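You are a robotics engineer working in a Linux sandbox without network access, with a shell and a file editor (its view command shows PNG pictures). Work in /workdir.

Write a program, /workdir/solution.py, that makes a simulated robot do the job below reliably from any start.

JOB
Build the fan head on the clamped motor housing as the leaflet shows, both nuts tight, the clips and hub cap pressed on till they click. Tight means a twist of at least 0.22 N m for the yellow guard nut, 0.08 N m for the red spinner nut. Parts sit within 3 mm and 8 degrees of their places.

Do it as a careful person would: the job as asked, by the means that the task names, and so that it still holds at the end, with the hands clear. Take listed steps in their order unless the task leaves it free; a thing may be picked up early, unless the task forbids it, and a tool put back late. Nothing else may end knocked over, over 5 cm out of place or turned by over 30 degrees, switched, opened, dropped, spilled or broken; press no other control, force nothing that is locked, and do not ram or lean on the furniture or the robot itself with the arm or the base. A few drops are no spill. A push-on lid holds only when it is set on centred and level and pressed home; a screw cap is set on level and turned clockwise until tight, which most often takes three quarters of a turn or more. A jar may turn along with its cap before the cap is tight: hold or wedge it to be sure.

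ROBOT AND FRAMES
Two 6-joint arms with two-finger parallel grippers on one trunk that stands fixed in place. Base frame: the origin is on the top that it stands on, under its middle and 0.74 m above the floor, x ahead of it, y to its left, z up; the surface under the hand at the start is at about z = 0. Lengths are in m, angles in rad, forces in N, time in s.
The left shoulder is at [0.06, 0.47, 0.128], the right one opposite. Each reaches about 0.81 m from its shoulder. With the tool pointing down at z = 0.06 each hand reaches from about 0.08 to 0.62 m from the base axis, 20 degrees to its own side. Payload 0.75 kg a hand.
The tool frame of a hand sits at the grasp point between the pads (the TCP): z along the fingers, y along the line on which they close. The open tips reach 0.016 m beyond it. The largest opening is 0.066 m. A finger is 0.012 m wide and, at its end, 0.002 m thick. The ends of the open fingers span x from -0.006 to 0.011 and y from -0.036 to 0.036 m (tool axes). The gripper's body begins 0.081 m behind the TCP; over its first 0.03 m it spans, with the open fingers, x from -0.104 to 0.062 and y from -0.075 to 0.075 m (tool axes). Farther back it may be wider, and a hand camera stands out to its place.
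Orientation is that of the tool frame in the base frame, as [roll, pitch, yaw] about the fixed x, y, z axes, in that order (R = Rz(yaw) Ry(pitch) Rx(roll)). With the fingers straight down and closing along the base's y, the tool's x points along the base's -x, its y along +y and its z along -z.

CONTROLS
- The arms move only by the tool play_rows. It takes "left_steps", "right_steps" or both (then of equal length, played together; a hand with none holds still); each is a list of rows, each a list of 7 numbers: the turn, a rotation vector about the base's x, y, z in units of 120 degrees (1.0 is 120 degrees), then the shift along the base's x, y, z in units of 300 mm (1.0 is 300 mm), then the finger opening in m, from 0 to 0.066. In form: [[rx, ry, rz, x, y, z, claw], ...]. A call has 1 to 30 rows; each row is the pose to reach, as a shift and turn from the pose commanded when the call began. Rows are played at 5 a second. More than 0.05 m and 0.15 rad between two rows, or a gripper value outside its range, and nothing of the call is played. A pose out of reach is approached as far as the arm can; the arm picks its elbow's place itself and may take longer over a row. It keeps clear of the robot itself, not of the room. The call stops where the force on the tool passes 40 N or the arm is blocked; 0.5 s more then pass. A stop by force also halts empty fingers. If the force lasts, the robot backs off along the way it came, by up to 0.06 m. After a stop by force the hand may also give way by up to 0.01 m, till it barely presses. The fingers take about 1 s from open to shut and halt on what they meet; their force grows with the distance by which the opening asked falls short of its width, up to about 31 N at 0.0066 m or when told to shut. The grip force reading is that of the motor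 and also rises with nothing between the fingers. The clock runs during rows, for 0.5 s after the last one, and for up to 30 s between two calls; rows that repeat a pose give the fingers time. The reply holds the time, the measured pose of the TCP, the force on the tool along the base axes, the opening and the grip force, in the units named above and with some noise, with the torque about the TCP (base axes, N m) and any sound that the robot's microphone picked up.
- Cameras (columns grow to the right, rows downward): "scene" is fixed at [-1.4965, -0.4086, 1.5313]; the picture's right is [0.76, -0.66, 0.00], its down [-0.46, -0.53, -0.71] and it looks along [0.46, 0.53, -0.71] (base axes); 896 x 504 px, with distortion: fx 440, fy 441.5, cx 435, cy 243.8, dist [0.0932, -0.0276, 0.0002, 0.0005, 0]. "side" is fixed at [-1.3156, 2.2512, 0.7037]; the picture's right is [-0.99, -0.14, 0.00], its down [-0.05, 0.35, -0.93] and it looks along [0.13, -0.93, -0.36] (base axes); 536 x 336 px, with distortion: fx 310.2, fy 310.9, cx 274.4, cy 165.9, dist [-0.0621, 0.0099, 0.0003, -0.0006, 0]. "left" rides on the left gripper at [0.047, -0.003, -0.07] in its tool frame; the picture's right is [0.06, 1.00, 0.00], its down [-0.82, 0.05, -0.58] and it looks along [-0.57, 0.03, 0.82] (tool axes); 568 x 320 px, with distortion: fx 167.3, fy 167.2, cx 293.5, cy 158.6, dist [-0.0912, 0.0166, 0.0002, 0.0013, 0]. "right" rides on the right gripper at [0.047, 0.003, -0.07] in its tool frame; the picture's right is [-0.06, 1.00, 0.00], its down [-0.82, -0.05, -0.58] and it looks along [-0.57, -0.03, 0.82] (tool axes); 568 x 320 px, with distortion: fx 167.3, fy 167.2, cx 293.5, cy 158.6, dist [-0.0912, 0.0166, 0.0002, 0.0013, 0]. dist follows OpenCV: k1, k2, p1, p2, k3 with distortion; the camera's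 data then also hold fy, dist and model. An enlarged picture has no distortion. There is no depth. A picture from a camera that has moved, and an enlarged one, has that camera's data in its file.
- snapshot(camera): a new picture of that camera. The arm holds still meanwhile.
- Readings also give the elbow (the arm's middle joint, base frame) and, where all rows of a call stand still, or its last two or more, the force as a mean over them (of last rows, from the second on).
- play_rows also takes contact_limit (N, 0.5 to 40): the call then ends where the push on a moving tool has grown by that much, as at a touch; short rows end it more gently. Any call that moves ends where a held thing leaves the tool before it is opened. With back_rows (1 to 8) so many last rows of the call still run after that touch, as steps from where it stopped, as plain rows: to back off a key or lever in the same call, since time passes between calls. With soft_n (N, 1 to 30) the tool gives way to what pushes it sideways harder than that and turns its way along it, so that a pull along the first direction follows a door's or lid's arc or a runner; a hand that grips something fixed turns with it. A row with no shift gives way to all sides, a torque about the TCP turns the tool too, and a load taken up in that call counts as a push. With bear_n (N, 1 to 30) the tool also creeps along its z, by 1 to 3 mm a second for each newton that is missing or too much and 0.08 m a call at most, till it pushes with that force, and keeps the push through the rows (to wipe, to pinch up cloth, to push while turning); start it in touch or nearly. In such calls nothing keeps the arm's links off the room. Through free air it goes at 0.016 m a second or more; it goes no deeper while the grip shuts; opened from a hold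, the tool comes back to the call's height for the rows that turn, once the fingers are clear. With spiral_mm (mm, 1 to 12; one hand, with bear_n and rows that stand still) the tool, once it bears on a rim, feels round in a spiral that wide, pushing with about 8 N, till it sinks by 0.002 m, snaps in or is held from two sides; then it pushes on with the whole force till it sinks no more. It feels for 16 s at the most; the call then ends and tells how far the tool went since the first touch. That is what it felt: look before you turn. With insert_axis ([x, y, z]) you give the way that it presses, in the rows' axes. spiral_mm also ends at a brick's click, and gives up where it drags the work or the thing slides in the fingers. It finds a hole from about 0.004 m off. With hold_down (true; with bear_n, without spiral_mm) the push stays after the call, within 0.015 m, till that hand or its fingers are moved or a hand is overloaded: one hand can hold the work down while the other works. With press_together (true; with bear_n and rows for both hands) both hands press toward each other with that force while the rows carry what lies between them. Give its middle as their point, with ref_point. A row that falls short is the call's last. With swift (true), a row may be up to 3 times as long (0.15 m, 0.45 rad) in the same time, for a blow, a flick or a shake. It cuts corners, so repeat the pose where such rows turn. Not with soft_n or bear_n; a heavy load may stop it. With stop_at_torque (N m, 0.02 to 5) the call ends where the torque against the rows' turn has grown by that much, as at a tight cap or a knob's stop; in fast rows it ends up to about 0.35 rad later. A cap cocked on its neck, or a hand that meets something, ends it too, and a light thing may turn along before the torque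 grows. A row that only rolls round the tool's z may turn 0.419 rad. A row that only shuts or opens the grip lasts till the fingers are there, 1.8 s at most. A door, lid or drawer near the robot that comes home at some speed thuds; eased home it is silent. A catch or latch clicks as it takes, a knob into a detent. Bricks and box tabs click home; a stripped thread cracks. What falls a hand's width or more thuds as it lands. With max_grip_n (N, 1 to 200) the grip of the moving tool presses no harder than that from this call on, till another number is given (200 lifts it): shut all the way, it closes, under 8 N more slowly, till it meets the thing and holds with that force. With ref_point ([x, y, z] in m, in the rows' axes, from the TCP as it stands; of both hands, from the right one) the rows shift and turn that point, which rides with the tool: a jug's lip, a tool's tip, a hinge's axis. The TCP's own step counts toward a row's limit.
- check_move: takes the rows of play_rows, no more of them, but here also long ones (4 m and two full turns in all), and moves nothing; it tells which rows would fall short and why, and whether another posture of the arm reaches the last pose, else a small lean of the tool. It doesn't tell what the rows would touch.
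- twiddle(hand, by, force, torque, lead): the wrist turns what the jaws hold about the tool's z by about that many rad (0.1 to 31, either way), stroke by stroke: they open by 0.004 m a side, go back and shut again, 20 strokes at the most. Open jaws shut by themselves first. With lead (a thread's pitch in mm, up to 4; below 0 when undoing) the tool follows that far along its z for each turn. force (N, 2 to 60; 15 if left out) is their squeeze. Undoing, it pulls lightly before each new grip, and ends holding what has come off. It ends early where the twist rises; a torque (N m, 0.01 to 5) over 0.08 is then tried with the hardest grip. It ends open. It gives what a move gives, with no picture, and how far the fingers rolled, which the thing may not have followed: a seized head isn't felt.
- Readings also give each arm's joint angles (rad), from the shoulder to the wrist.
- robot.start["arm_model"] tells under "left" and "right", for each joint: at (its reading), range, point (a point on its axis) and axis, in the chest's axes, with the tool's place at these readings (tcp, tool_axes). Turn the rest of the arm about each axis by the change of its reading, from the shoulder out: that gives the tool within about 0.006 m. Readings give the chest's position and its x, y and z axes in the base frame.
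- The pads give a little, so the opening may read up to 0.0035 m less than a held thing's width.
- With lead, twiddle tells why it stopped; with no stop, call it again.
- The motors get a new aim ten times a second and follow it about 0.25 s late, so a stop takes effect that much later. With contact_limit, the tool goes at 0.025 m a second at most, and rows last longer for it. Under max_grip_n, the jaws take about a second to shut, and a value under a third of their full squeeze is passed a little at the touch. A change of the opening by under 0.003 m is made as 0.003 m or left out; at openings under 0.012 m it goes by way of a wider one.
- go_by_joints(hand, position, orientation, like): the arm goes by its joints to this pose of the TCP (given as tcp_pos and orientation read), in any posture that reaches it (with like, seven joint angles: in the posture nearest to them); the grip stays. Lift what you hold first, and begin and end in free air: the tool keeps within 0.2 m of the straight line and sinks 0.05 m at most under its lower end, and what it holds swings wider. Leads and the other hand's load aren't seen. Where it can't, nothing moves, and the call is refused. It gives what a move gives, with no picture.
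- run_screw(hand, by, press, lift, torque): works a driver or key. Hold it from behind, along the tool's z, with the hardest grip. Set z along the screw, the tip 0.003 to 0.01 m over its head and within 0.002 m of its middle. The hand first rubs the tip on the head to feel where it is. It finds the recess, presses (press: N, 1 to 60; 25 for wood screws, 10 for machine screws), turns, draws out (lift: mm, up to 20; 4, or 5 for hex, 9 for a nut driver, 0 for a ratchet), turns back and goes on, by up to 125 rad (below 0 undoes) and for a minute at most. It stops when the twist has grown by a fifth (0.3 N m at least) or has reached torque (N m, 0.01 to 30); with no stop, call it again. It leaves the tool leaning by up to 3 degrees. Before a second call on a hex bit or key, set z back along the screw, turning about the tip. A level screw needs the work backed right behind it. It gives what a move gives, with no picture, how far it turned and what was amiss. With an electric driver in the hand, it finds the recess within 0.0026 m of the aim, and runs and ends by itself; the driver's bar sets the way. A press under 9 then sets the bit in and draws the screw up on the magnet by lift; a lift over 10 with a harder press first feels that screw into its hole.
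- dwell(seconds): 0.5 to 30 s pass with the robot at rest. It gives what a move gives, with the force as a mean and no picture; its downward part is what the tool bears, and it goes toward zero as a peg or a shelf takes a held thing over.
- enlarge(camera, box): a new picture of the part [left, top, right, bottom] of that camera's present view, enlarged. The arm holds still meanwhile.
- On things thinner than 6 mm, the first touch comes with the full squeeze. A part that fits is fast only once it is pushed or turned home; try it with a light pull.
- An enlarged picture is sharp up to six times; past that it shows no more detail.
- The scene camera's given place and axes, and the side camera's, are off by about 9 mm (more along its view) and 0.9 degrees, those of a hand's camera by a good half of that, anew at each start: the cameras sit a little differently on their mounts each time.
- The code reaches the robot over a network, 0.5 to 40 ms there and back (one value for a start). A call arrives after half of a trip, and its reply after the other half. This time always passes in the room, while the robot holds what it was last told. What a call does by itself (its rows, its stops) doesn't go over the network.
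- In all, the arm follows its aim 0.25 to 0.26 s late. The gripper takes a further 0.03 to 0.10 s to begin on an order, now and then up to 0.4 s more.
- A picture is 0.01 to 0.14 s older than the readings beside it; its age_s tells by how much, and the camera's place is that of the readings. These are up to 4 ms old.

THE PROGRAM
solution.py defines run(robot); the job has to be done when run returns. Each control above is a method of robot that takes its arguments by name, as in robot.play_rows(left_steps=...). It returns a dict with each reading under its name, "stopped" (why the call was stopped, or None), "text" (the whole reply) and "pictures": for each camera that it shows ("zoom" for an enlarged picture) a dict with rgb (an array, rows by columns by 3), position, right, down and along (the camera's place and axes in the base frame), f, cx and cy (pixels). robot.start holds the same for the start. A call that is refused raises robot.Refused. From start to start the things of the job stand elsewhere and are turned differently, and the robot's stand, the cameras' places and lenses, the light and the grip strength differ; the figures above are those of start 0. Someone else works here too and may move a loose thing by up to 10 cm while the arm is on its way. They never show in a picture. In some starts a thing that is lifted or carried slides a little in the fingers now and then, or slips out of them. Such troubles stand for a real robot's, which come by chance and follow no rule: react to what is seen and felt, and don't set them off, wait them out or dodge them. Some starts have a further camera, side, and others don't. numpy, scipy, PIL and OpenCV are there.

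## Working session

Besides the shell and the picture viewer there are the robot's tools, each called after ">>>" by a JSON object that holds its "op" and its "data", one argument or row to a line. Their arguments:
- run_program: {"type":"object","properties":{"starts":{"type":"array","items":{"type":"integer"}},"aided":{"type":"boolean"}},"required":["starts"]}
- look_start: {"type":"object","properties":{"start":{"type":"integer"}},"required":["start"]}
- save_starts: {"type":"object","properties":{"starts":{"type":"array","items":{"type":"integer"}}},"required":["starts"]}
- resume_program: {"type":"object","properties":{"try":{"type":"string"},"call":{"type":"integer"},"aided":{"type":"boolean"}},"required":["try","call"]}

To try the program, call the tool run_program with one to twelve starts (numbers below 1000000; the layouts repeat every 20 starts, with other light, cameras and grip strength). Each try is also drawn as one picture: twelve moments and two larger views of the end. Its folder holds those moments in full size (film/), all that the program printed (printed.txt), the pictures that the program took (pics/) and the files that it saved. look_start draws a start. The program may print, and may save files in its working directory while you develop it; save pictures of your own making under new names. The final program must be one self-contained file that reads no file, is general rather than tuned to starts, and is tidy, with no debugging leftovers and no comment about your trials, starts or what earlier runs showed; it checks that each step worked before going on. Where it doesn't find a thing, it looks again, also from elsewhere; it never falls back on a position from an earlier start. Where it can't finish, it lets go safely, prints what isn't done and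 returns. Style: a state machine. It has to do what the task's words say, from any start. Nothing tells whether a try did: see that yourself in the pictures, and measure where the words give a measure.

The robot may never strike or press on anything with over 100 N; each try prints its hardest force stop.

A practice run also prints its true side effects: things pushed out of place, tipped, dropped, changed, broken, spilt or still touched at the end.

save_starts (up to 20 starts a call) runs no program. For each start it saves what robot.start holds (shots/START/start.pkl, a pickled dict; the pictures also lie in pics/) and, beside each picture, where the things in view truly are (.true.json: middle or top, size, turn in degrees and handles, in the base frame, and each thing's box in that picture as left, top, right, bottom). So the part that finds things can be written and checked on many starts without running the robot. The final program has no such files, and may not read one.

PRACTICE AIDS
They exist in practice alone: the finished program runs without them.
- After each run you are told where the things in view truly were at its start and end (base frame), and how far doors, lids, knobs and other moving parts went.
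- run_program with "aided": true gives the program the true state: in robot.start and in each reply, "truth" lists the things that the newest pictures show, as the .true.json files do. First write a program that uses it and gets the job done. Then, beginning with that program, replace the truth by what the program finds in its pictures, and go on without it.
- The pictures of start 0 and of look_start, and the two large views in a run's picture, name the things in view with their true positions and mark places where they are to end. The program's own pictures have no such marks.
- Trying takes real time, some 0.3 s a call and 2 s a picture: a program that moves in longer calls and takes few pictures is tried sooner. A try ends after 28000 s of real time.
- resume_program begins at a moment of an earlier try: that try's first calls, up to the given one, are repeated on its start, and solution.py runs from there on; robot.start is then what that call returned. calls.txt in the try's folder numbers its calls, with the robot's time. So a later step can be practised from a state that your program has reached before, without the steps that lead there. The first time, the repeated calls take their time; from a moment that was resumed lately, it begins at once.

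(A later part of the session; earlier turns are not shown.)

```bash
cd /workdir; cat src/a_base.py src/b_shapes.py
```

```text
import functools
import itertools
import math
import operator

import cv2
import numpy as np

UP = np.array([0.0, 0.0, 1.0])
JOINTS = [0, 1, 3, 4, 5, 6]
EDGE_NOISE = 0.8    # px
RATING = operator.itemgetter(0)


# ---------------------------------------------------------------- poses

def turn(vector):
    return cv2.Rodrigues(np.asarray(vector, float))[0]


def turn_vector(matrix):
    return cv2.Rodrigues(np.ascontiguousarray(matrix))[0].ravel()


def pose(position=(0, 0, 0), rotation=None):
    result = np.eye(4)
    result[:3, 3] = position
    if rotation is not None:
        result[:3, :3] = rotation
    return result


def level_pose(x, y, z, yaw=0.0):
    return pose((x, y, z), turn(UP * yaw))


def inverse(frame):
    back = frame[:3, :3].T
    return pose(-back @ frame[:3, 3], back)


def apply(frame, points):
    return np.asarray(points, float) @ frame[:3, :3].T + frame[:3, 3]


def nudged(frame, step):
    """The frame after a step (shift, turn) given in its own axes."""
    return frame @ pose(step[:3], turn(step[3:]))


def step_between(first, second):
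    relative = inverse(first) @ second
    return np.r_[relative[:3, 3], turn_vector(relative[:3, :3])]


def cross_matrix(v):
    return np.array([[0, -v[2], v[1]], [v[2], 0, -v[0]], [-v[1], v[0], 0]])


def carry_step(frame):
    """Matrix that restates a small step, given in a frame's own axes, in its parent's axes."""
    result = np.zeros((6, 6))
    result[:3, :3] = result[3:, 3:] = frame[:3, :3]
    result[:3, 3:] = cross_matrix(frame[:3, 3]) @ frame[:3, :3]
    return result


def yaw_of(frame):
    return math.atan2(frame[1, 0], frame[0, 0])


def wrap(angle, period=2 * math.pi):
    return (angle + period / 2) % period - period / 2


def heading(angle):
    return np.array([math.cos(angle), math.sin(angle), 0.0])


def length(vector):
    return float(np.linalg.norm(vector))


def box_distance(*beyond):
    """Distance from a box, given by how far points lie beyond its faces along each axis."""
    return np.sqrt(sum(np.maximum(axis, 0) ** 2 for axis in beyond)) + np.minimum(functools.reduce(np.maximum, beyond), 0)


def pointing_down(yaw):
    """Tool axes with the fingers straight down and the camera looking towards `yaw`."""
    return turn(UP * yaw) @ np.diag([-1.0, 1.0, -1.0])


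def camera_pose(picture):
    axes = np.array([picture['right'], picture['down'], picture['along']]).T
    return pose(picture['position'], turn(turn_vector(axes)))


def tool_reading(reply, side):
    roll, pitch, yaw = reply[side + '_orientation']
    axes = turn([0, 0, yaw]) @ turn([0, pitch, 0]) @ turn([roll, 0, 0])
    return pose(reply[side + '_tcp_pos'], axes)


class Chain:
    """Kinematics of one arm."""

    def __init__(self, start, side):
        model = start['arm_model'][side]
        chest = np.array(start['chest position'])
        self.at = np.array(model['at'])[JOINTS]
        self.limits = np.array(model['range'])[JOINTS]
        self.points = np.array(model['point'])[JOINTS] + chest
        axes = np.array(model['axis'])[JOINTS]
        self.axes = axes / np.linalg.norm(axes, axis=1)[:, None]
        self.tool = pose(np.array(model['tcp']) + chest, turn(turn_vector(np.array(model['tool_axes']).T)))
        self.shoulder = self.points[1]

    def forward(self, angles):
        """Tool pose, its Jacobian (base axes, about the TCP) and the joints' places."""
        rotation, shift = np.eye(3), np.zeros(3)
        axes, points = np.empty((6, 3)), np.empty((6, 3))
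        for i in range(6):
            axes[i] = rotation @ self.axes[i]
            points[i] = rotation @ self.points[i] + shift
            rotation = rotation @ turn(self.axes[i] * (angles[i] - self.at[i]))
            shift = points[i] - rotation @ self.points[i]
        tool = pose(shift, rotation) @ self.tool
        arms = tool[:3, 3] - points
        sweeps = axes[:, [1, 2, 0]] * arms[:, [2, 0, 1]] - axes[:, [2, 0, 1]] * arms[:, [1, 2, 0]]
        return tool, np.vstack([sweeps.T, axes.T]), points

    def solve(self, tool, angles):
        """Joint angles near `angles` that give the tool pose, or None."""
        angles = np.array(angles, float)
        for _ in range(40):
            now, jacobian, _ = self.forward(angles)
            miss = np.r_[tool[:3, 3] - now[:3, 3], turn_vector(tool[:3, :3] @ now[:3, :3].T)]
            if np.abs(miss).max() < 2e-5:
                return angles
            step = np.linalg.solve(jacobian.T @ jacobian + 1e-6 * np.eye(6), jacobian.T @ miss)
            angles += step * min(1.0, 0.4 / np.abs(step).max())
        return None


class View:
    """One picture of a hand camera, with the motor angles at which it was taken."""

    def __init__(self, picture, calibration=None, angles=None, opening=None):
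        self.rgb = np.asarray(picture['rgb'], np.float32)
        self.height, self.width = self.rgb.shape[:2]
        self.focal = np.array([picture['f'], picture.get('fy', picture['f'])])
        self.centre = np.array([picture['cx'], picture['cy']])
        self.dist = picture.get('dist')
        self.calibration, self.angles, self.opening = calibration, angles, opening
        self.maps = {}

    @property
    def camera(self):
        return self.calibration.tool(self.angles) @ self.calibration.mount

    def project(self, points):
        """Pixels of points given in the camera's axes."""
        flat = points[..., :2] / np.maximum(points[..., 2:], 1e-3)
        if self.dist is not None:
            k1, k2, p1, p2, _ = self.dist
            a, b = flat[..., 0], flat[..., 1]
            r2 = a * a + b * b
            gain = 1 + k1 * r2 + k2 * r2 * r2
            flat = np.stack([a * gain + 2 * p1 * a * b + p2 * (r2 + 2 * a * a),
                             b * gain + p1 * (r2 + 2 * b * b) + 2 * p2 * a * b], -1)
        return flat * self.focal + self.centre

    def rays(self, pixels):
        """Directions, in the camera's axes, of the given pixels."""
        pixels = np.asarray(pixels, float)
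        flat = (pixels - self.centre) / self.focal
        ones = np.ones(flat.shape[:-1] + (1,))
        for _ in range(0 if self.dist is None else 12):
            flat = flat + (pixels - self.project(np.concatenate([flat, ones], -1))) / self.focal
        return np.concatenate([flat, ones], -1)

    def inside(self, pixels, margin=0.0):
        u, v = pixels[..., 0], pixels[..., 1]
        return (u >= margin) & (v >= margin) & (u <= self.width - 1 - margin) & (v <= self.height - 1 - margin)

    def sample(self, pixels, image=None):
        pixels = np.clip(pixels, -1e4, 1e4).astype(np.float32)
        return cv2.remap(self.rgb if image is None else image, pixels[..., 0], pixels[..., 1],
                         cv2.INTER_LINEAR, borderMode=cv2.BORDER_REPLICATE)

    def smoothed(self, kind, blur=1.0):
        if kind not in self.maps:
            self.maps[kind] = colour_map(cv2.GaussianBlur(self.rgb, (0, 0), 0.7), kind).astype(np.float32)
        return cv2.GaussianBlur(self.maps[kind], (0, 0), 0.6 * blur)

# ---------------------------------------------------------------- shapes
# Each shape draws, in its own frame (origin under its middle, z up), the edges that an eye sees of it.
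# An edge's kind names what its inner side has more of than its outer side; 'any' contrast will do for some.

class Outline:
    def __init__(self, eye):
        self.eye = eye
        self.pieces = []

    def add(self, points, along, outward, kind, seen=True):
        size = points.shape
        self.pieces.append((points, np.broadcast_to(along, size), np.broadcast_to(outward, size),
                            np.full(size[0], kind, object), np.broadcast_to(seen, size[0])))

    def ring(self, radius, z, kind, half=None, at=(0.0, 0.0), count=40, hole=False, where=None):
        """A level circle; `half` keeps only its 'near' or its 'far' side."""
        angles = (np.arange(count) + 0.5) * 2 * math.pi / count
        radial = np.c_[np.cos(angles), np.sin(angles), np.zeros(count)]
        points = radial * radius + [at[0], at[1], z]
        sight = self.eye - points
        facing = np.sum(sight * radial, 1) / np.linalg.norm(sight, axis=1)
        seen = {None: True, 'near': facing > 0.08, 'far': facing < -0.01}[half]
        if where is not None:
            seen = seen & where(angles)
        self.add(points, np.cross(UP, radial), -radial if hole else radial, kind, seen)

    def line(self, first, second, outward, kind, count=8, seen=True):
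        first, second = np.array(first, float), np.array(second, float)
        share = (np.arange(count)[:, None] + 0.5) / count
        self.add(first + share * (second - first), (second - first) / length(second - first), outward, kind, seen)

    def flanks(self, radius, low, high, kind, at=(0.0, 0.0), count=6):
        """The two side edges of an upright cylinder."""
        away = self.eye[:2] - at
        spread = math.acos(min(1.0, radius / max(length(away), 1e-6)))
        steep = length(away) - radius > 0.15 * abs(self.eye[2] - high)
        for side in (-1, 1):
            radial = heading(math.atan2(away[1], away[0]) + side * spread)
            foot = radial * radius + [at[0], at[1], 0]
            self.line(foot + UP * low, foot + UP * high, radial, kind, count, steep)

    def drum(self, radius, height, kind, bevel=0.0):
        """The silhouette of a standing cylinder with a bevelled top edge."""
        self.ring(radius, height - bevel, kind, 'far')
        self.ring(radius, 0.0, kind, 'near')
        self.flanks(radius, 0.001, height - bevel - 0.001, kind)

    def arrays(self):
        return [np.concatenate(column) for column in zip(*self.pieces)]


def around(count, distance, angle, radius, low, high):
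    """Upright cylinders, evenly spaced on a circle."""
    return [(*heading(angle + 2 * math.pi * i / count)[:2] * distance, radius, low, high) for i in range(count)]


def behind_cylinders(cylinders, eye, points, margin=0.0):
    """Which points lie behind one of the upright cylinders; all in the cylinders' frame."""
    hidden = np.zeros(len(points), bool)
    sight = eye - points
    rise = np.where(np.abs(sight[:, 2]) < 1e-6, 1e-6, sight[:, 2])
    for x, y, radius, low, high in cylinders:
        ends = (np.array([[low - margin], [high + margin]]) - points[:, 2]) / rise
        first, last = np.maximum(ends.min(0), 0), np.minimum(ends.max(0), 1)
        offset = points[:, :2] - [x, y]
        nearest = -np.sum(offset * sight[:, :2], 1) / (np.sum(sight[:, :2] ** 2, 1) + 1e-12)
        gap = offset + np.clip(nearest, first, last)[:, None] * sight[:, :2]
        hidden |= (first < last) & (np.linalg.norm(gap, axis=1) < radius + margin)
    return hidden


def behind_block(faces, eye, points, margin=0.0):
    """Which points lie behind a convex block, whose faces are given as outward normal and distance."""
    faces = np.array(faces, float)
    pace = (points - eye) @ faces[:, :3].T + 1e-12
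    meets = (faces[:, 3] + margin - faces[:, :3] @ eye) / pace
    return np.where(pace < 0, meets, 0).max(1) < np.where(pace > 0, meets, 1).min(1)


class Cue:
    """What gives a shape away from afar: a colour at some height, in rings (inner, outer, weight) round its middle."""

    def __init__(self, kind, height, *rings):
        self.kind, self.height, self.rings = kind, height, rings

    def stencil(self, x, y):
        radius = np.hypot(x, y)
        return [((inner <= radius) & (radius < outer), weight) for inner, outer, weight in self.rings]


class StripCue(Cue):
    """The same for a straight edge across x: the rings are strips, and the ends count, too."""

    def __init__(self, kind, half, *strips):
        super().__init__(kind, 0.0, *strips)
        self.half = half

    def stencil(self, x, y):
        areas = [((near <= x) & (x < far) & (np.abs(y) < self.half), weight) for near, far, weight in self.rings]
        return areas + [((0 <= x) & (x < 0.02) & (np.abs(y - side * (self.half + 0.025)) < 0.015), -0.3) for side in (-1, 1)]


class Hold:
    """How a part is gripped: its width there, how low the finger tips may go, and how high they touch it."""

    def __init__(self, width, floor, depth, spare=0.012, out=0.0, sag=0.008):
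        self.width, self.floor, self.depth = width, floor, depth
        self.out, self.sag = out, sag       # how far off its middle it is gripped, and how far it may then droop
        self.opening = min(width + spare, 0.066)


class Fit:
    """How a part goes on its base. `z` and `yaw` give its seat there; the other heights are above that seat:
    it is lowered from `clear`, meets its mate at `mouth`, and comes to `rest` before it is screwed or pressed home."""

    def __init__(self, z, mouth, clear=0.0, rest=0.0, yaw=0.0, thread=None, snaps=False):
        self.z, self.mouth, self.clear, self.rest, self.yaw = z, mouth, max(mouth, clear), rest, yaw
        self.thread, self.snaps = thread, snaps


class Thread:
    """A nut's pitch, and the twists as the wrist reads them: that end its run, that will do, and that is aimed at."""

    def __init__(self, pitch, snug, enough, aim):
        self.pitch, self.snug, self.enough, self.aim = pitch, snug, enough, aim


class Shape:
    period = None   # turn about z after which it looks the same; None if it is round
    solids = ()     # upright cylinders (x, y, radius, low, high) that hide its own edges
    bulk = ()       # upright cylinders that enclose it
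    keyed = None    # turn about z after which it fits its seat again; None if it fits at any turn
    fit = None
    rough = 0.00015     # how far its true edges stray from the drawn ones

    def hide(self, eye, points, margin=0.0):
        """Which of the points, given in its frame, lie behind it."""
        return behind_cylinders(self.solids or self.bulk, eye, points, margin)

    def distance(self, points):
        """How far each of the points, given in its frame, is from it."""
        x, y, radius, low, high = np.array(self.bulk).T[:, :, None]
        aside = np.sqrt((points[:, 0] - x) ** 2 + (points[:, 1] - y) ** 2) - radius
        return box_distance(aside, np.maximum(points[:, 2] - high, low - points[:, 2])).min(0)


class Housing(Shape):
    name = 'motor housing'
    period = math.pi
    board_x, board_y, board_z = 0.0596, 0.0697, 0.0133
    radius, shoulder = 0.0356, 0.0688
    bore, neck, top = 0.0153, 0.0188, 0.0857
    size = 0.085
    cue = Cue('pale', shoulder, (0, 0.034, 1), (0.048, 0.062, -1))
    solids = ((0, 0, 0.034, 0.045, 0.071), (0, 0, 0.032, 0.015, 0.045), (0, 0, 0.0185, 0.073, 0.086),
              (0.040, 0, 0.018, 0.032, 0.060), (-0.008, 0.043, 0.020, 0.015, 0.042), (0.008, 0.043, 0.020, 0.015, 0.042),
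              (-0.008, -0.043, 0.020, 0.015, 0.042), (0.008, -0.043, 0.020, 0.015, 0.042))
    bulk = [(0, 0, radius, 0, 0.072), (0, 0, neck, 0, top), (0.036, 0, 0.02, 0.03, 0.062)] + around(2, 0.044, math.pi / 2, 0.03, 0, 0.043)

    def distance(self, points):
        board = box_distance(*(np.abs(points) - [self.board_x, self.board_y, self.board_z]).T)
        return np.minimum(board, super().distance(points))

    def draw(self, out):
        x, y, z = self.board_x, self.board_y, self.board_z
        for side in (-1, 1):
            out.line((side * x, -y, z), (side * x, y, z), (side, 0, 0), 'bright', 20)
            out.line((-x, side * y, z), (x, side * y, z), (0, side, 0), 'bright', 20)
        out.ring(self.radius, self.shoulder, 'white', 'far', count=56, where=lambda a: np.cos(a) < 0.85)
        out.ring(self.radius, self.shoulder, 'white', 'near', count=40, where=lambda a: np.cos(a) < 0.85)
        out.ring(self.bore, self.top, 'white', hole=True, count=32)


class RearGuard(Shape):
    name = 'grey rear guard'
    period = keyed = math.pi / 2
    plate, plate_z, hole = 0.041, 0.0036, 0.0206
    rim_in, rim_out, rim_z = 0.0922, 0.0966, 0.0307
    tab_end, tab_half, tab_z = 0.1159, 0.0089, 0.0302
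    pin_ring, pin_radius, pin_top, top = 0.107, 0.003, 0.044, 0.044
    size = 0.118
    cue = Cue('pale', 0.02, (0, 0.016, -0.3), (0.026, 0.098, 1.6), (0.106, 0.125, -1.3))
    bulk = ([(0, 0, rim_out, 0, rim_z)] + around(4, pin_ring, math.pi / 4, 0.011, 0.026, tab_z)
            + around(4, pin_ring, math.pi / 4, pin_radius, tab_z, pin_top))
    hold = Hold(rim_out - rim_in, 0.0205, 0.009, out=(rim_in + rim_out) / 2, sag=0.12)
    fit = Fit(0.070, 0.0157, clear=0.0555)

    def hide(self, eye, points, margin=0.0):
        """The plate hides what lies under it, but for its hole."""
        share = (self.plate_z - points[:, 2:]) / (eye[2] - points[:, 2:] + 1e-12)
        crossing = points + share * (eye - points)
        return ((share[:, 0] > 0) & (np.hypot(crossing[:, 0], crossing[:, 1]) < self.plate + margin)
                & (np.abs(crossing[:, :2]).max(1) > self.hole - margin))

    def draw(self, out):
        def between_tabs(angles):
            return np.abs(wrap(angles - math.pi / 4, math.pi / 2)) > 0.14
        out.ring(self.rim_out, self.rim_z, 'white', 'far', count=96, where=between_tabs)
        out.ring(self.rim_out, self.rim_z, 'white', 'near', count=64, where=between_tabs)
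        out.ring(self.rim_in, self.rim_z, 'white', count=64, hole=True)
        for quarter in range(4):
            normal, side = heading(quarter * math.pi / 2), heading((quarter + 1) * math.pi / 2)
            middle = normal * self.hole + UP * self.plate_z
            out.line(middle - side * 0.018, middle + side * 0.018, -normal, 'white', 8)
            radial, across = heading((quarter + 0.5) * math.pi / 2), heading((quarter + 1.5) * math.pi / 2)
            root, end = radial * (self.rim_out + 0.003) + UP * self.tab_z, radial * self.tab_end + UP * self.tab_z
            out.line(end - across * 0.007, end + across * 0.007, radial, 'white', 4)
            for sign in (-1, 1):
                edge = sign * across * self.tab_half
                out.line(root + edge, end + edge - radial * 0.001, sign * across, 'white', 5)


class FrontGuard(Shape):
    name = 'white front guard'
    period = keyed = math.pi / 2
    rim_out, rim_z, rim_low = 0.0966, 0.0059, 0.0053
    eye_ring, eye_out, eye_in, eye_z = 0.107, 0.0091, 0.0033, 0.0036
    boss, boss_low, boss_edge, top = 0.0168, 0.040, 0.049, 0.051
    size = 0.117
    cue = Cue('pale', 0.02, (0, 0.025, 0.3), (0.026, 0.094, 1.0), (0.106, 0.125, -1.3))
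    solids = ((0, 0, 0.085, 0.008, 0.022), (0, 0, 0.06, 0.022, 0.036), (0, 0, 0.0165, 0.042, 0.050))
    bulk = ([(0, 0, rim_out, 0, 0.012), (0, 0, 0.093, 0, 0.022), (0, 0, 0.084, 0, 0.030), (0, 0, 0.068, 0, 0.037),
             (0, 0, 0.045, 0, boss_low), (0, 0, boss, 0, top)] + around(4, eye_ring, math.pi / 4, eye_out, 0, eye_z))
    hold = Hold(2 * boss, 0.0425, 0.006)
    fit = Fit(0.031, 0.013, clear=0.031)

    def draw(self, out):
        def between_eyes(angles):
            return np.abs(wrap(angles - math.pi / 4, math.pi / 2)) > 0.1
        out.ring(self.rim_out, self.rim_z, 'white', 'far', count=80, where=between_eyes)
        out.ring(self.rim_out, self.rim_low, 'white', 'near', count=80, where=between_eyes)
        out.ring(self.boss, self.boss_edge, 'white', 'near', count=32)
        for quarter in range(4):
            angle = (quarter + 0.5) * math.pi / 2
            at = heading(angle)[:2] * self.eye_ring
            out.ring(self.eye_out, self.eye_z, 'white', at=at, count=16, where=lambda a: np.cos(a - angle) > -0.6)
            out.ring(self.eye_in, self.eye_z, 'white', at=at, count=10, hole=True)


class Motor(Shape):
    name = 'fan motor'
    period = keyed = math.pi
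    radius, flat, body_top, bevel, foot, foot_inset = 0.014, 0.0111, 0.0371, 0.001, 0.0051, 0.0002
    collar, collar_top = 0.008, 0.0472
    shaft, top = 0.003, 0.077
    size = 0.014
    cue = Cue('brass', 0.044, (0, 0.008, 1), (0.013, 0.022, -1))
    solids = ((0, 0, 0.0072, 0.039, 0.0465), (0, 0, 0.0025, 0.047, 0.077))
    bulk = [(0, 0, radius, 0, body_top), (0, 0, collar, 0, collar_top), (0, 0, shaft, 0, top)]
    hold = Hold(2 * collar, 0.0395, 0.007)
    fit = Fit(0.0485, 0.0372, yaw=math.pi / 2)

    def draw(self, out):
        out.ring(self.collar, self.collar_top, 'any', count=28)
        out.ring(self.collar, self.body_top, 'brass', 'near', count=24)
        out.flanks(self.collar, self.body_top + 0.001, self.collar_top - 0.001, 'any', count=5)
        out.flanks(self.shaft, self.collar_top + 0.001, self.collar_top + 0.014, 'any', count=8)
        self.section(out, 0.0, self.body_top - self.bevel, 'any', None)
        self.section(out, 0.0, self.foot, 'dark', 'near', hole=True)
        self.section(out, self.foot_inset, 0.0, 'dark', 'near')

    def section(self, out, inset, z, kind, half, hole=False):
        """The outline of the body: a circle with two flats."""
        out.ring(self.radius - inset, z, kind, half, count=48, hole=hole, where=lambda a: np.abs(np.sin(a)) < 0.74)
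        for side in (-1, 1):
            y = side * (self.flat - inset)
            out.line((-0.0075, y, z), (0.0075, y, z), (0, -side if hole else side, 0), kind, 10,
                     half is None or side * (out.eye[1] - y) > 0.01)


class GuardNut(Shape):
    name = 'yellow guard nut'
    radius, bore, top, bevel, crown = 0.0263, 0.0195, 0.0121, 0.0007, 0.0255
    size, rough = radius, 0.0003
    cue = Cue('yellow', 0.008, (0, 0.012, -0.5), (0.018, 0.027, 1), (0.033, 0.042, -0.5))
    bulk = [(0, 0, radius, 0, top)]
    hold = Hold(2 * radius, 0.0045, 0.007, spare=0.014)
    fit = Fit(0.0738, 0.0119, clear=0.0517, rest=0.008, thread=Thread(0.0025, 0.15, 0.3, 0.42))

    def draw(self, out):
        out.drum(self.radius, self.top, 'yellow', self.bevel)
        out.ring(self.bore, self.top, 'yellow', 'near', hole=True, where=lambda a: self.sees_through(out.eye, a, 1))
        out.ring(self.bore, 0.0, 'yellow', 'far', hole=True, where=lambda a: self.sees_through(out.eye, a, 0))
        out.ring(self.bore, self.top, 'bright', 'far', hole=True)

    def sees_through(self, eye, angles, level):
        points = np.c_[np.cos(angles) * self.bore, np.sin(angles) * self.bore, np.full(len(angles), level * self.top)]
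        sight = eye - points
        other = points + sight * (1 - 2 * level) * self.top / sight[:, 2:]
        return np.linalg.norm(other[:, :2], axis=1) < self.bore - 0.001


class Rotor(Shape):
    name = 'teal rotor'
    period = 2 * math.pi / 3
    hub, bore, top, bevel = 0.0159, 0.00315, 0.01936, 0.00165
    blade = np.array([[17.5, 12.6, 10.1], [29.4, 24.0, 10.5], [42.8, 38.2, 10.0], [52.9, 42.1, 9.4], [64.1, 38.3, 8.1],
                      [73.6, 26.1, 6.7], [77.3, 8.7, 5.2], [73.3, -7.5, 3.6], [65.2, -17.0, 2.7], [54.6, -21.6, 2.3],
                      [39.5, -20.6, 1.9], [18.7, -12.4, 1.8]]) / 1000
    size = 0.079
    cue = Cue('teal', 0.008, (0, 0.016, 0.5), (0.035, 0.072, 1.0), (0.083, 0.1, -1.5))
    solids = ((0, 0, 0.0135, 0.001, 0.018),)
    bulk = [(0, 0, hub, 0, top)] + around(3, 0.05, 0.2, 0.032, 0, 0.0105)
    hold = Hold(2 * hub, 0.0120, 0.0065)
    fit = Fit(0.0472, 0.0298)

    def draw(self, out):
        out.ring(self.bore, self.top, 'bright', hole=True, count=24)
        out.ring(self.hub, self.top - self.bevel, 'bright', 'near', count=32)
        for third in range(3):
            corners = self.blade @ turn(UP * third * self.period).T
            for first, second in zip(corners, corners[1:]):
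                out.line(first, second, np.cross(UP, second - first) / length(second - first), 'teal', 3)


class SpinnerNut(Shape):
    name = 'red spinner nut'
    radius, top, bevel = 0.0121, 0.015, 0.0034
    size, rough = radius, 0.0004
    cue = Cue('red', 0.009, (0, 0.011, 1), (0.018, 0.027, -1))
    bulk = [(0, 0, radius, 0, top)]
    hold = Hold(2 * radius, 0.0035, 0.008)
    fit = Fit(0.0203, 0.0095, rest=0.007, thread=Thread(0.00125, 0.08, 0.13, 0.2))

    def draw(self, out):
        out.drum(self.radius, self.top, 'red', self.bevel)


class Clip(Shape):
    name = 'blue guard clip'
    radius, top, bevel, crown = 0.00745, 0.014, 0.0015, 0.006
    size = radius
    cue = Cue('blue', 0.008, (0, 0.007, 1), (0.014, 0.022, -1))
    bulk = [(0, 0, radius, 0, top)]
    hold = Hold(2 * radius, 0.004, 0.008)
    fit = Fit(0.035, 0.009, rest=0.007, snaps=True)

    def draw(self, out):
        out.drum(self.radius, self.top, 'blue', self.bevel)
        out.ring(self.radius, self.top - self.bevel, 'any', 'near', count=24)
        out.ring(self.crown, self.top, 'any', count=20)


class HubCap(Shape):
    name = 'teal hub cap'
    radius, top, bevel = 0.0214, 0.0144, 0.0015
    badge_in, badge_out, badge_z = 0.0109, 0.0140, 0.0144
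    size = radius
    cue = Cue('teal', 0.009, (0, 0.02, 1), (0.028, 0.04, -2))
    bulk = [(0, 0, radius, 0, top)]
    hold = Hold(2 * radius, 0.004, 0.008)
    fit = Fit(0.0402, 0.0108, rest=0.0018, snaps=True)

    def draw(self, out):
        out.drum(self.radius, self.top, 'teal', self.bevel)
        out.ring(self.badge_in, self.badge_z, 'teal', count=24)
        out.ring(self.badge_out, self.badge_z, 'teal', count=24, hole=True)


class Leaflet(Shape):
    """The card leans back along its x; its origin is the middle of its foot."""
    name = 'leaflet'
    period = 0.6
    half, top, slant, prop = 0.21, 0.265, 0.45, 0.193
    size, rough = 0.25, 0.001
    cue = StripCue('pale', half, (0.002, 0.07, 1), (-0.04, -0.002, -1))

    def draw(self, out):
        crest = np.array([self.top * math.tan(self.slant), 0, self.top])
        left = np.array([0, self.half, 0])
        out.line(-left, left, -crest, 'white', 40)
        out.line(crest - left, crest + left, crest, 'white', 16)
        for side in (-1, 1):
            out.line(side * left, side * left + crest * 0.25, side * left, 'white', 10)
            out.line(side * left + crest * 0.25, side * left + crest, side * left, 'white', 10)

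    def hide(self, eye, points, margin=0.0):
        faces = [(-math.cos(self.slant), 0, math.sin(self.slant), 0), (1, 0, 0, self.prop),
                 (0, 1, 0, self.half), (0, -1, 0, self.half), (0, 0, 1, self.top)]
        return behind_block(faces, eye, points, margin)

    def distance(self, points):
        x, y, z = points.T
        before = z * math.sin(self.slant) - x * math.cos(self.slant)
        return box_distance(np.maximum(before, x - self.prop), np.abs(y) - self.half, z - self.top)


class Stand(Shape):
    """The robot's own mast and the feet of its arms."""
    size = top = 0.6
    bulk = [(0, 0, 0.03, 0, top), (0, 0, 0.055, 0, 0.03), (0.06, 0.47, 0.07, 0, 0.15), (0.06, -0.47, 0.07, 0, 0.15)]


class Fingers(Shape):
    """The two finger ends, in the tool's frame."""
    name = 'fingers'
    period = math.pi
    tip, near, far, gap, thickness = 0.016, 0.0087, -0.0010, -0.00016, 0.002
    back_x, back_y, outer_x, outer_y = -0.362, 0.101, 0.198, 0.442     # slopes of the edges away from the tip

    def __init__(self, opening):
        self.opening = opening

    def draw(self, out):
        for side in (-1, 1):
            inner = side * (self.opening / 2 + self.gap)
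            near, far = np.array([self.near, inner, self.tip]), np.array([self.far, inner, self.tip])
            corner = near + [0, side * self.thickness, 0]
            back = np.array([self.back_x, side * self.back_y, -1])
            outer = np.array([self.outer_x, side * self.outer_y, -1])
            out.line(near - [0.001, 0, 0], far + [0.001, 0, 0], UP, 'dark', 8)
            out.line(far + back * 0.002, far + back * 0.030, (-1, 0, 0), 'dark', 14)
            out.line(corner + outer * 0.001, corner + outer * 0.022, (0, side, 0), 'dark', 14)

    def hide(self, eye, points, margin=0.0006):
        hidden = np.zeros(len(points), bool)
        half = self.opening / 2
        for side in (-1, 1):
            finger = np.array([(0, 0, 1, 0), (-1, 0, -self.back_x, -self.far), (1, 0, self.outer_x, self.near),
                               (0, -side, -self.back_y, -half), (0, side, self.outer_y, half + self.thickness)])
            finger[:, 3] += finger[:, 2] * self.tip
            carriage = [(1, 0, 0, 0.021), (0, 0, 1, -0.034), (0, -side, 0, -half - 0.012)]
            hidden |= behind_block(finger, eye, points, margin) | behind_block(carriage, eye, points, margin)
        return hidden

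    def hull(self):
        """Points all over the fingers, the gripper's body and the wrist."""
        points = []
        for rise in (0, 0.004, 0.008, 0.013, 0.019, 0.026, 0.034, 0.044, 0.056, 0.07, 0.085):
            for x in np.linspace(self.far + self.back_x * rise, self.near + self.outer_x * rise, 3):
                for y in (0, min(self.thickness + self.outer_y * rise, 0.075 - self.opening / 2)):
                    points += [(x, side * (self.opening / 2 + y), self.tip - rise) for side in (-1, 1)]
        points += [(x, y, z) for x in np.linspace(-0.104, 0.062, 8) for y in np.linspace(-0.075, 0.075, 7)
                   for z in (-0.081, -0.125) if z > -0.1 or x in (-0.104, 0.062) or abs(y) == 0.075]
        points += [(x, y, -0.062) for x in (0.035, 0.066) for y in (-0.022, 0.022)]
        points += [(x, y, -0.21) for x in (-0.045, 0.045) for y in (-0.045, 0.045)]
        return np.array(points)
```

```bash
cd /workdir; cat src/c_fit.py src/d_world.py
```

```text
# ---------------------------------------------------------------- fitting shapes to pictures

def colour_map(rgb, kind):
    """Per pixel, how much there is of what an edge of this kind encloses."""
    if kind == 'any':
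        return np.log(rgb + 15)
    if kind == 'white':
        return np.log(rgb[..., 2] + 25)
    if kind == 'bright':
        return np.log(rgb.sum(-1) / 3 + 20) * 1.5
    if kind == 'dark':
        return -np.log(rgb.max(-1) + 15)
    if kind == 'pale':
        return colour_map(rgb, 'grey') * np.clip((rgb.min(-1) - 50) / 35, 0, 1) * np.clip(2 - 2 * colour_map(rgb, 'teal'), 0, 1)
    red, green, blue = np.moveaxis(rgb / (rgb.sum(-1, keepdims=True) + 15), -1, 0)
    amount, low, high = {
        'blue': lambda: (blue - np.maximum(red, green), -0.05, 0.16),
        'teal': lambda: (np.minimum(green, blue) - red, -0.08, 0.12),
        'red': lambda: (red - green - 1.5 * np.abs(green - blue), 0.06, 0.34),
        'grey': lambda: (blue - red, -0.19, -0.05),
        'yellow': lambda: (np.minimum(red, green) - blue, 0.11, 0.26),
        'brass': lambda: (np.minimum(red, green) - blue, 0.10, 0.24)}[kind]()
    return np.clip((amount - low) / (high - low), 0, 1)


def drop(inner, outer, kind):
    """How well two values of a colour map, on either side of an edge, suit an edge of this kind."""
    return 0.7 * np.linalg.norm(inner - outer, axis=-1) if kind == 'any' else inner - outer


class Edges:
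    """The edge points of a shape that a view should show, with the shape at `frame` in the camera's axes."""

    def __init__(self, view, shape, frame, hiders=()):
        eye = inverse(frame)[:3, 3]
        outline = Outline(eye)
        shape.draw(outline)
        points, along, outward, kinds, seen = outline.arrays()
        spots = apply(frame, points)
        seen = seen & ~behind_cylinders(shape.solids, eye, points)
        self.drawn = int(seen.sum())
        seen &= spots[:, 2] > 0.4 * np.abs(spots[:, :2]).max(1)
        for hider in hiders:
            seen &= ~hider(spots)
        self.index = np.flatnonzero(seen & view.inside(view.project(spots), 4))
        self.points, self.kinds = points[self.index], kinds[self.index]
        self.pixels = view.project(spots[self.index])
        tangent = view.project(apply(frame, self.points + along[self.index] * 1e-4)) - self.pixels
        normal = tangent[:, ::-1] * [1, -1] / (np.linalg.norm(tangent, axis=1)[:, None] + 1e-12)
        outer = view.project(apply(frame, self.points + outward[self.index] * 1e-4)) - self.pixels
        self.normals = normal * np.where(np.sum(normal * outer, 1) < 0, -1, 1)[:, None]
        self.motion = np.stack([view.project(apply(nudged(frame, step * 1e-4), self.points)) - self.pixels
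                                for step in np.eye(6)], -1) / 1e-4
        self.slopes = np.einsum('ij,ijk->ik', self.normals, self.motion)

    def __len__(self):
        return len(self.index)

    def agreement(self, view, steps, blur):
        """For each candidate step of the shape, how well the picture's edges lie under the outline."""
        total = np.zeros(len(steps))
        for kind in set(self.kinds):
            mine = self.kinds == kind
            image = view.smoothed(kind, blur)
            spots = self.pixels[mine] + np.einsum('ijk,lk->lij', self.motion[mine], steps)
            reach = self.normals[mine] * max(1.5, 1.2 * blur)
            drops = drop(view.sample(spots - reach, image), view.sample(spots + reach, image), kind)
            total += (np.tanh(drops / 0.3) * view.inside(spots)).sum(1)
        return total / len(self)

    def locate(self, view, reach):
        """Offsets along the normals at which the picture has these edges, and which were found."""
        offsets = np.arange(-reach - 4, reach + 4.01, 0.5)
        across = self.normals[:, ::-1] * [1, -1]
        spots = self.pixels[:, None] + offsets[:, None] * self.normals[:, None]
        profiles = sum(view.sample(spots + shift * across[:, None]) for shift in (-1.5, -0.5, 0.5, 1.5)) / 4
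        drops = np.zeros((len(self), len(offsets) - 16))
        for kind in set(self.kinds):
            amounts = colour_map(profiles[self.kinds == kind], kind)
            drops[self.kinds == kind] = drop(amounts[:, 5:-11], amounts[:, 11:-5], kind)
        best = np.argmax(np.tanh(drops / 0.6) * np.exp(-0.35 * (offsets[8:-8] / reach) ** 2), 1)
        rows = np.arange(len(self))
        window = profiles[rows[:, None], best[:, None] + np.arange(17)]
        contrast = window[:, 3] - window[:, 13]
        levels = np.einsum('ijk,ik->ij', window, contrast)
        slope = (levels[:, :-2] - levels[:, 2:])[:, 3:12]
        weight = np.maximum(slope - 0.5 * slope.max(1, keepdims=True), 0) + 1e-9
        found = (drops[rows, best] > 0.1) & (best > 0) & (best < drops.shape[1] - 1)
        return offsets[8 + best] + weight @ np.arange(-2, 2.01, 0.5) / weight.sum(1), found


class Sighting:
    """A shape fitted to one view: its frame in the camera's axes, and what the edges tell about it."""

    def __init__(self, view, shape, guess, spread, hiders=()):
        self.view, self.shape, self.frame = view, shape, guess
        self.share, self.count, self.drawn = 0.0, 0, 0
        self.information, self.pull = np.zeros((6, 6)), np.zeros(6)
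        self.search(spread, hiders)
        self.refine(guess, np.linalg.inv(spread + 1e-12 * np.eye(6)), hiders)

    @property
    def convincing(self):
        return self.share > 0.55 and self.count >= 14

    @property
    def certain(self):
        """Good enough to tell a thing that was not known to be there."""
        return self.share > 0.65 and self.count > 0.4 * self.drawn

    def search(self, spread, hiders):
        """Coarse to fine, along the few motions that shift the outline most."""
        for _ in range(6):
            edges = Edges(self.view, self.shape, self.frame, hiders)
            if len(edges) < 6:
                return
            root = np.linalg.cholesky(spread + 1e-14 * np.eye(6))
            _, sizes, modes = np.linalg.svd(edges.slopes @ root / math.sqrt(len(edges)), full_matrices=False)
            if sizes[0] < 0.8:
                return
            blur = 1.0
            while np.prod(2 * np.floor(3 * sizes / blur) + 1) > 4000:
                blur *= math.sqrt(2)
            ticks = [np.arange(-(3 * size // blur), 3 * size // blur + 1) * blur / max(size, 1e-9) for size in sizes]
            grid = np.stack(np.meshgrid(*ticks), -1).reshape(-1, 6)
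            grid = grid[np.sum(grid ** 2, 1) <= 11]
            steps = grid @ modes @ root.T
            score = edges.agreement(self.view, steps, blur) - 0.004 * np.sum(grid ** 2, 1)
            self.frame = nudged(self.frame, steps[np.argmax(score)])
            if blur == 1.0:
                return
            left = root @ modes.T * np.minimum(1, 0.8 * blur / np.maximum(sizes, 1e-9))
            spread = left @ left.T

    def refine(self, guess, stiffness, hiders):
        for reach, tolerance in ((5, 3.0), (3, 2.0), (3, 1.5), (2.5, 1.5)):
            edges = Edges(self.view, self.shape, self.frame, hiders)
            if len(edges) < 6:
                return
            offsets, found = edges.locate(self.view, reach)
            so_far, step = step_between(guess, self.frame), np.zeros(6)
            for _ in range(4):
                misses = offsets - edges.slopes @ step
                weights = found * np.maximum(1 - (misses / tolerance) ** 2, 0) ** 2
                weighted = edges.slopes.T * weights / EDGE_NOISE ** 2 * min(1.0, 60 / len(edges))
                information = weighted @ edges.slopes
                step = np.linalg.solve(information + stiffness, weighted @ offsets - stiffness @ so_far)
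            self.frame = nudged(self.frame, step)
        misses = offsets - edges.slopes @ step
        good = found & (np.abs(misses) < 1.2)
        self.edges, self.offsets, self.good = edges, offsets, good
        self.count, self.share, self.drawn = int(good.sum()), float(good.mean()), edges.drawn
        self.information, self.pull = information, weighted @ misses


class Chart:
    """The bench top seen from above, for finding where a picture hints at a shape."""
    CELL = 0.003
    X, Y = np.meshgrid(np.arange(-0.12, 0.74, CELL), np.arange(-0.62, 0.62, CELL), indexing='ij')

    def __init__(self, view, cue, hiders):
        spots = apply(inverse(view.camera), np.c_[self.X.ravel(), self.Y.ravel(), np.full(self.X.size, cue.height)])
        pixels = view.project(spots)
        seen = (spots[:, 2] > 0.5 * np.abs(spots[:, :2]).max(1)) & view.inside(pixels)
        for hider in hiders:
            seen[seen] = ~hider(spots[seen])
        seen = seen.reshape(self.X.shape).astype(np.float32)
        amount = view.sample(pixels.reshape(*self.X.shape, 2), view.smoothed(cue.kind, 0.5)) * seen
        ticks = np.arange(-84, 85) * self.CELL
        self.score = np.zeros(self.X.shape)
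        for area, weight in cue.stencil(*np.meshgrid(ticks, ticks, indexing='ij')):
            kernel = (area / area.sum()).astype(np.float32)
            cover, total = (cv2.filter2D(image, -1, kernel, borderType=cv2.BORDER_CONSTANT) for image in (seen, amount))
            self.score += np.where(cover > 0.5, weight * total / np.maximum(cover, 0.5), -1)

    def peaks(self, apart, least=0.22):
        """The best places, best first."""
        score = self.score.copy()
        while score.max() > least:
            best = np.unravel_index(np.argmax(score), score.shape)
            yield self.X[best], self.Y[best]
            score[np.hypot(self.X - self.X[best], self.Y - self.Y[best]) < apart] = 0

# ---------------------------------------------------------------- what is known about arms and things

class Unknown:
    """A few numbers that the pictures are to tell, with how far off they may be at first."""

    def __init__(self, sigma):
        self.sigma = np.array(sigma, float)
        self.value = np.zeros(len(sigma))
        self.index = None


class Thing(Unknown):
    """A shape that rests near the frame `anchor`, on the bench or on the thing `base`."""

    def __init__(self, shape, anchor, base=None, shift=0.02, spin=0.2, rise=0.0002, tilt=0.001):
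        super().__init__([shift, shift, rise, tilt, tilt, spin if shape.period else 1e-5])
        self.shape, self.anchor, self.base = shape, anchor, base

    @property
    def frame(self):
        own = nudged(self.anchor, self.value)
        return own if self.base is None else self.base.frame @ own

    @property
    def stack(self):
        return [self] + ([] if self.base is None else self.base.stack)

    @property
    def position(self):
        return self.frame[:3, 3]


class Calibration(Unknown):
    """How an arm truly differs from its readings: joint offsets, camera mount, and the stand of its foot."""

    def __init__(self, start, side):
        super().__init__([0.025, 0.01, 0.01, 0.07, 0.045, 0.07] + [0.003, 0.003, 0.007, 0.005, 0.005, 0.005]
                         + [0.005, 0.005, 0.004, 0.006, 0.006])
        self.chain = Chain(start, side)
        self.drawn_mount = inverse(tool_reading(start, side)) @ camera_pose(start['pictures'][side])

    @property
    def mount(self):
        return nudged(self.drawn_mount, self.value[6:12])

    @property
    def stand(self):
        return nudged(pose(self.chain.shoulder), np.r_[self.value[12:], 0]) @ pose(-self.chain.shoulder)

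    def tool(self, angles):
        return self.stand @ self.chain.forward(angles + self.value[:6])[0]

    def angles_for(self, tool, near):
        angles = self.chain.solve(inverse(self.stand) @ tool, near + self.value[:6])
        return None if angles is None else angles - self.value[:6]

    def camera(self, angles):
        """The camera's pose, and how it moves in its own axes with each of the unknowns."""
        tool, jacobian, _ = self.chain.forward(angles + self.value[:6])
        mount = self.mount
        camera = self.stand @ tool @ mount
        back = tool[:3, :3].T
        joints = carry_step(inverse(mount)) @ np.vstack([back @ jacobian[:3], back @ jacobian[3:]])
        stand = carry_step(inverse(camera) @ pose(self.chain.shoulder))[:, :5]
        return camera, np.hstack([joints, np.eye(6), stand])


class World:
    """Weighs all sightings together to place the things and to calibrate the arms."""
    VIEW_NOISE = np.diag([0.00015] * 3 + [0.0006] * 3) ** 2
    SHAPE_NOISE = np.diag([0.0001] * 3 + [0.003] * 3) ** 2

    def __init__(self):
        self.unknowns, self.records = [], []
        self.covariance = np.zeros((0, 0))

    def admit(self, unknown):
        known, more = len(self.covariance), len(unknown.sigma)
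        unknown.index = np.arange(known, known + more)
        self.unknowns.append(unknown)
        self.covariance = np.pad(self.covariance, (0, more))
        self.covariance[unknown.index, unknown.index] = unknown.sigma ** 2
        return unknown

    def doubt(self, unknown):
        return np.sqrt(self.covariance[unknown.index, unknown.index])

    def linearise(self, calibration, angles, thing):
        """The thing's frame in the camera's axes (the tool's, if there is no thing), its slopes and its noise."""
        if thing is None:
            frame = inverse(calibration.mount)
            return frame, -carry_step(calibration.mount), calibration.index[6:12], self.SHAPE_NOISE * 0.25
        camera, slopes = calibration.camera(angles)
        back = inverse(thing.frame)
        carry = carry_step(back @ camera)
        slopes = np.hstack([-carry @ slopes, np.eye(6)] + [carry_step(back @ base.frame) for base in thing.stack[1:]])
        index = np.concatenate([unknown.index for unknown in (calibration, *thing.stack)])
        return inverse(back @ camera), slopes, index, carry @ self.VIEW_NOISE @ carry.T + self.SHAPE_NOISE

    def expect(self, view, thing):
        """Where the view should show the thing, and how uncertain that is."""
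        frame, slopes, index, noise = self.linearise(view.calibration, view.angles, thing)
        return frame, slopes @ self.covariance[np.ix_(index, index)] @ slopes.T + noise

    def expect_at(self, view, frame, shift, spin):
        """The same for a new thing at `frame`, which this very view hints at to within `shift`."""
        camera, slopes = view.calibration.camera(view.angles)
        frame = inverse(camera) @ frame
        slopes, index = carry_step(inverse(frame)) @ slopes, view.calibration.index
        spread = slopes @ self.covariance[np.ix_(index, index)] @ slopes.T + np.diag([1, 1, 0.001, 0.005, 0.005, spin]) ** 2
        across = np.linalg.svd(inverse(frame)[None, :3, 3])[2][1:] @ np.eye(3, 6)
        gain = spread @ across.T @ np.linalg.inv(across @ spread @ across.T + shift ** 2 * np.eye(2))
        spread = spread - gain @ across @ spread
        return frame, (spread + spread.T) / 2

    def record(self, sighting, thing):
        view = sighting.view
        noise = self.linearise(view.calibration, view.angles, thing)[3]
        soften = np.linalg.inv(np.eye(6) + sighting.information @ noise)
        self.records.append((view.calibration, view.angles, thing, sighting.frame,
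                             soften @ sighting.information, soften @ sighting.pull))

    def solve(self):
        sigma = np.concatenate([unknown.sigma for unknown in self.unknowns])
        for attempt in range(6):
            hessian = np.diag(sigma ** -2.0)
            gradient = -np.concatenate([unknown.value for unknown in self.unknowns]) / sigma ** 2
            for calibration, angles, thing, seen, information, pull in self.records:
                frame, slopes, index, _ = self.linearise(calibration, angles, thing)
                miss = step_between(frame, seen)
                weight = 1 / (1 + miss @ information @ miss / 40) if attempt else 1.0
                hessian[np.ix_(index, index)] += weight * slopes.T @ information @ slopes
                gradient[index] += weight * slopes.T @ (information @ miss + pull)
            self.covariance = np.linalg.inv(hessian * sigma * sigma[:, None]) * sigma * sigma[:, None]
            step = self.covariance @ gradient
            for unknown in self.unknowns:
                unknown.value += step[unknown.index]
            if attempt and np.abs(step).max() < 0.002:
                break
```

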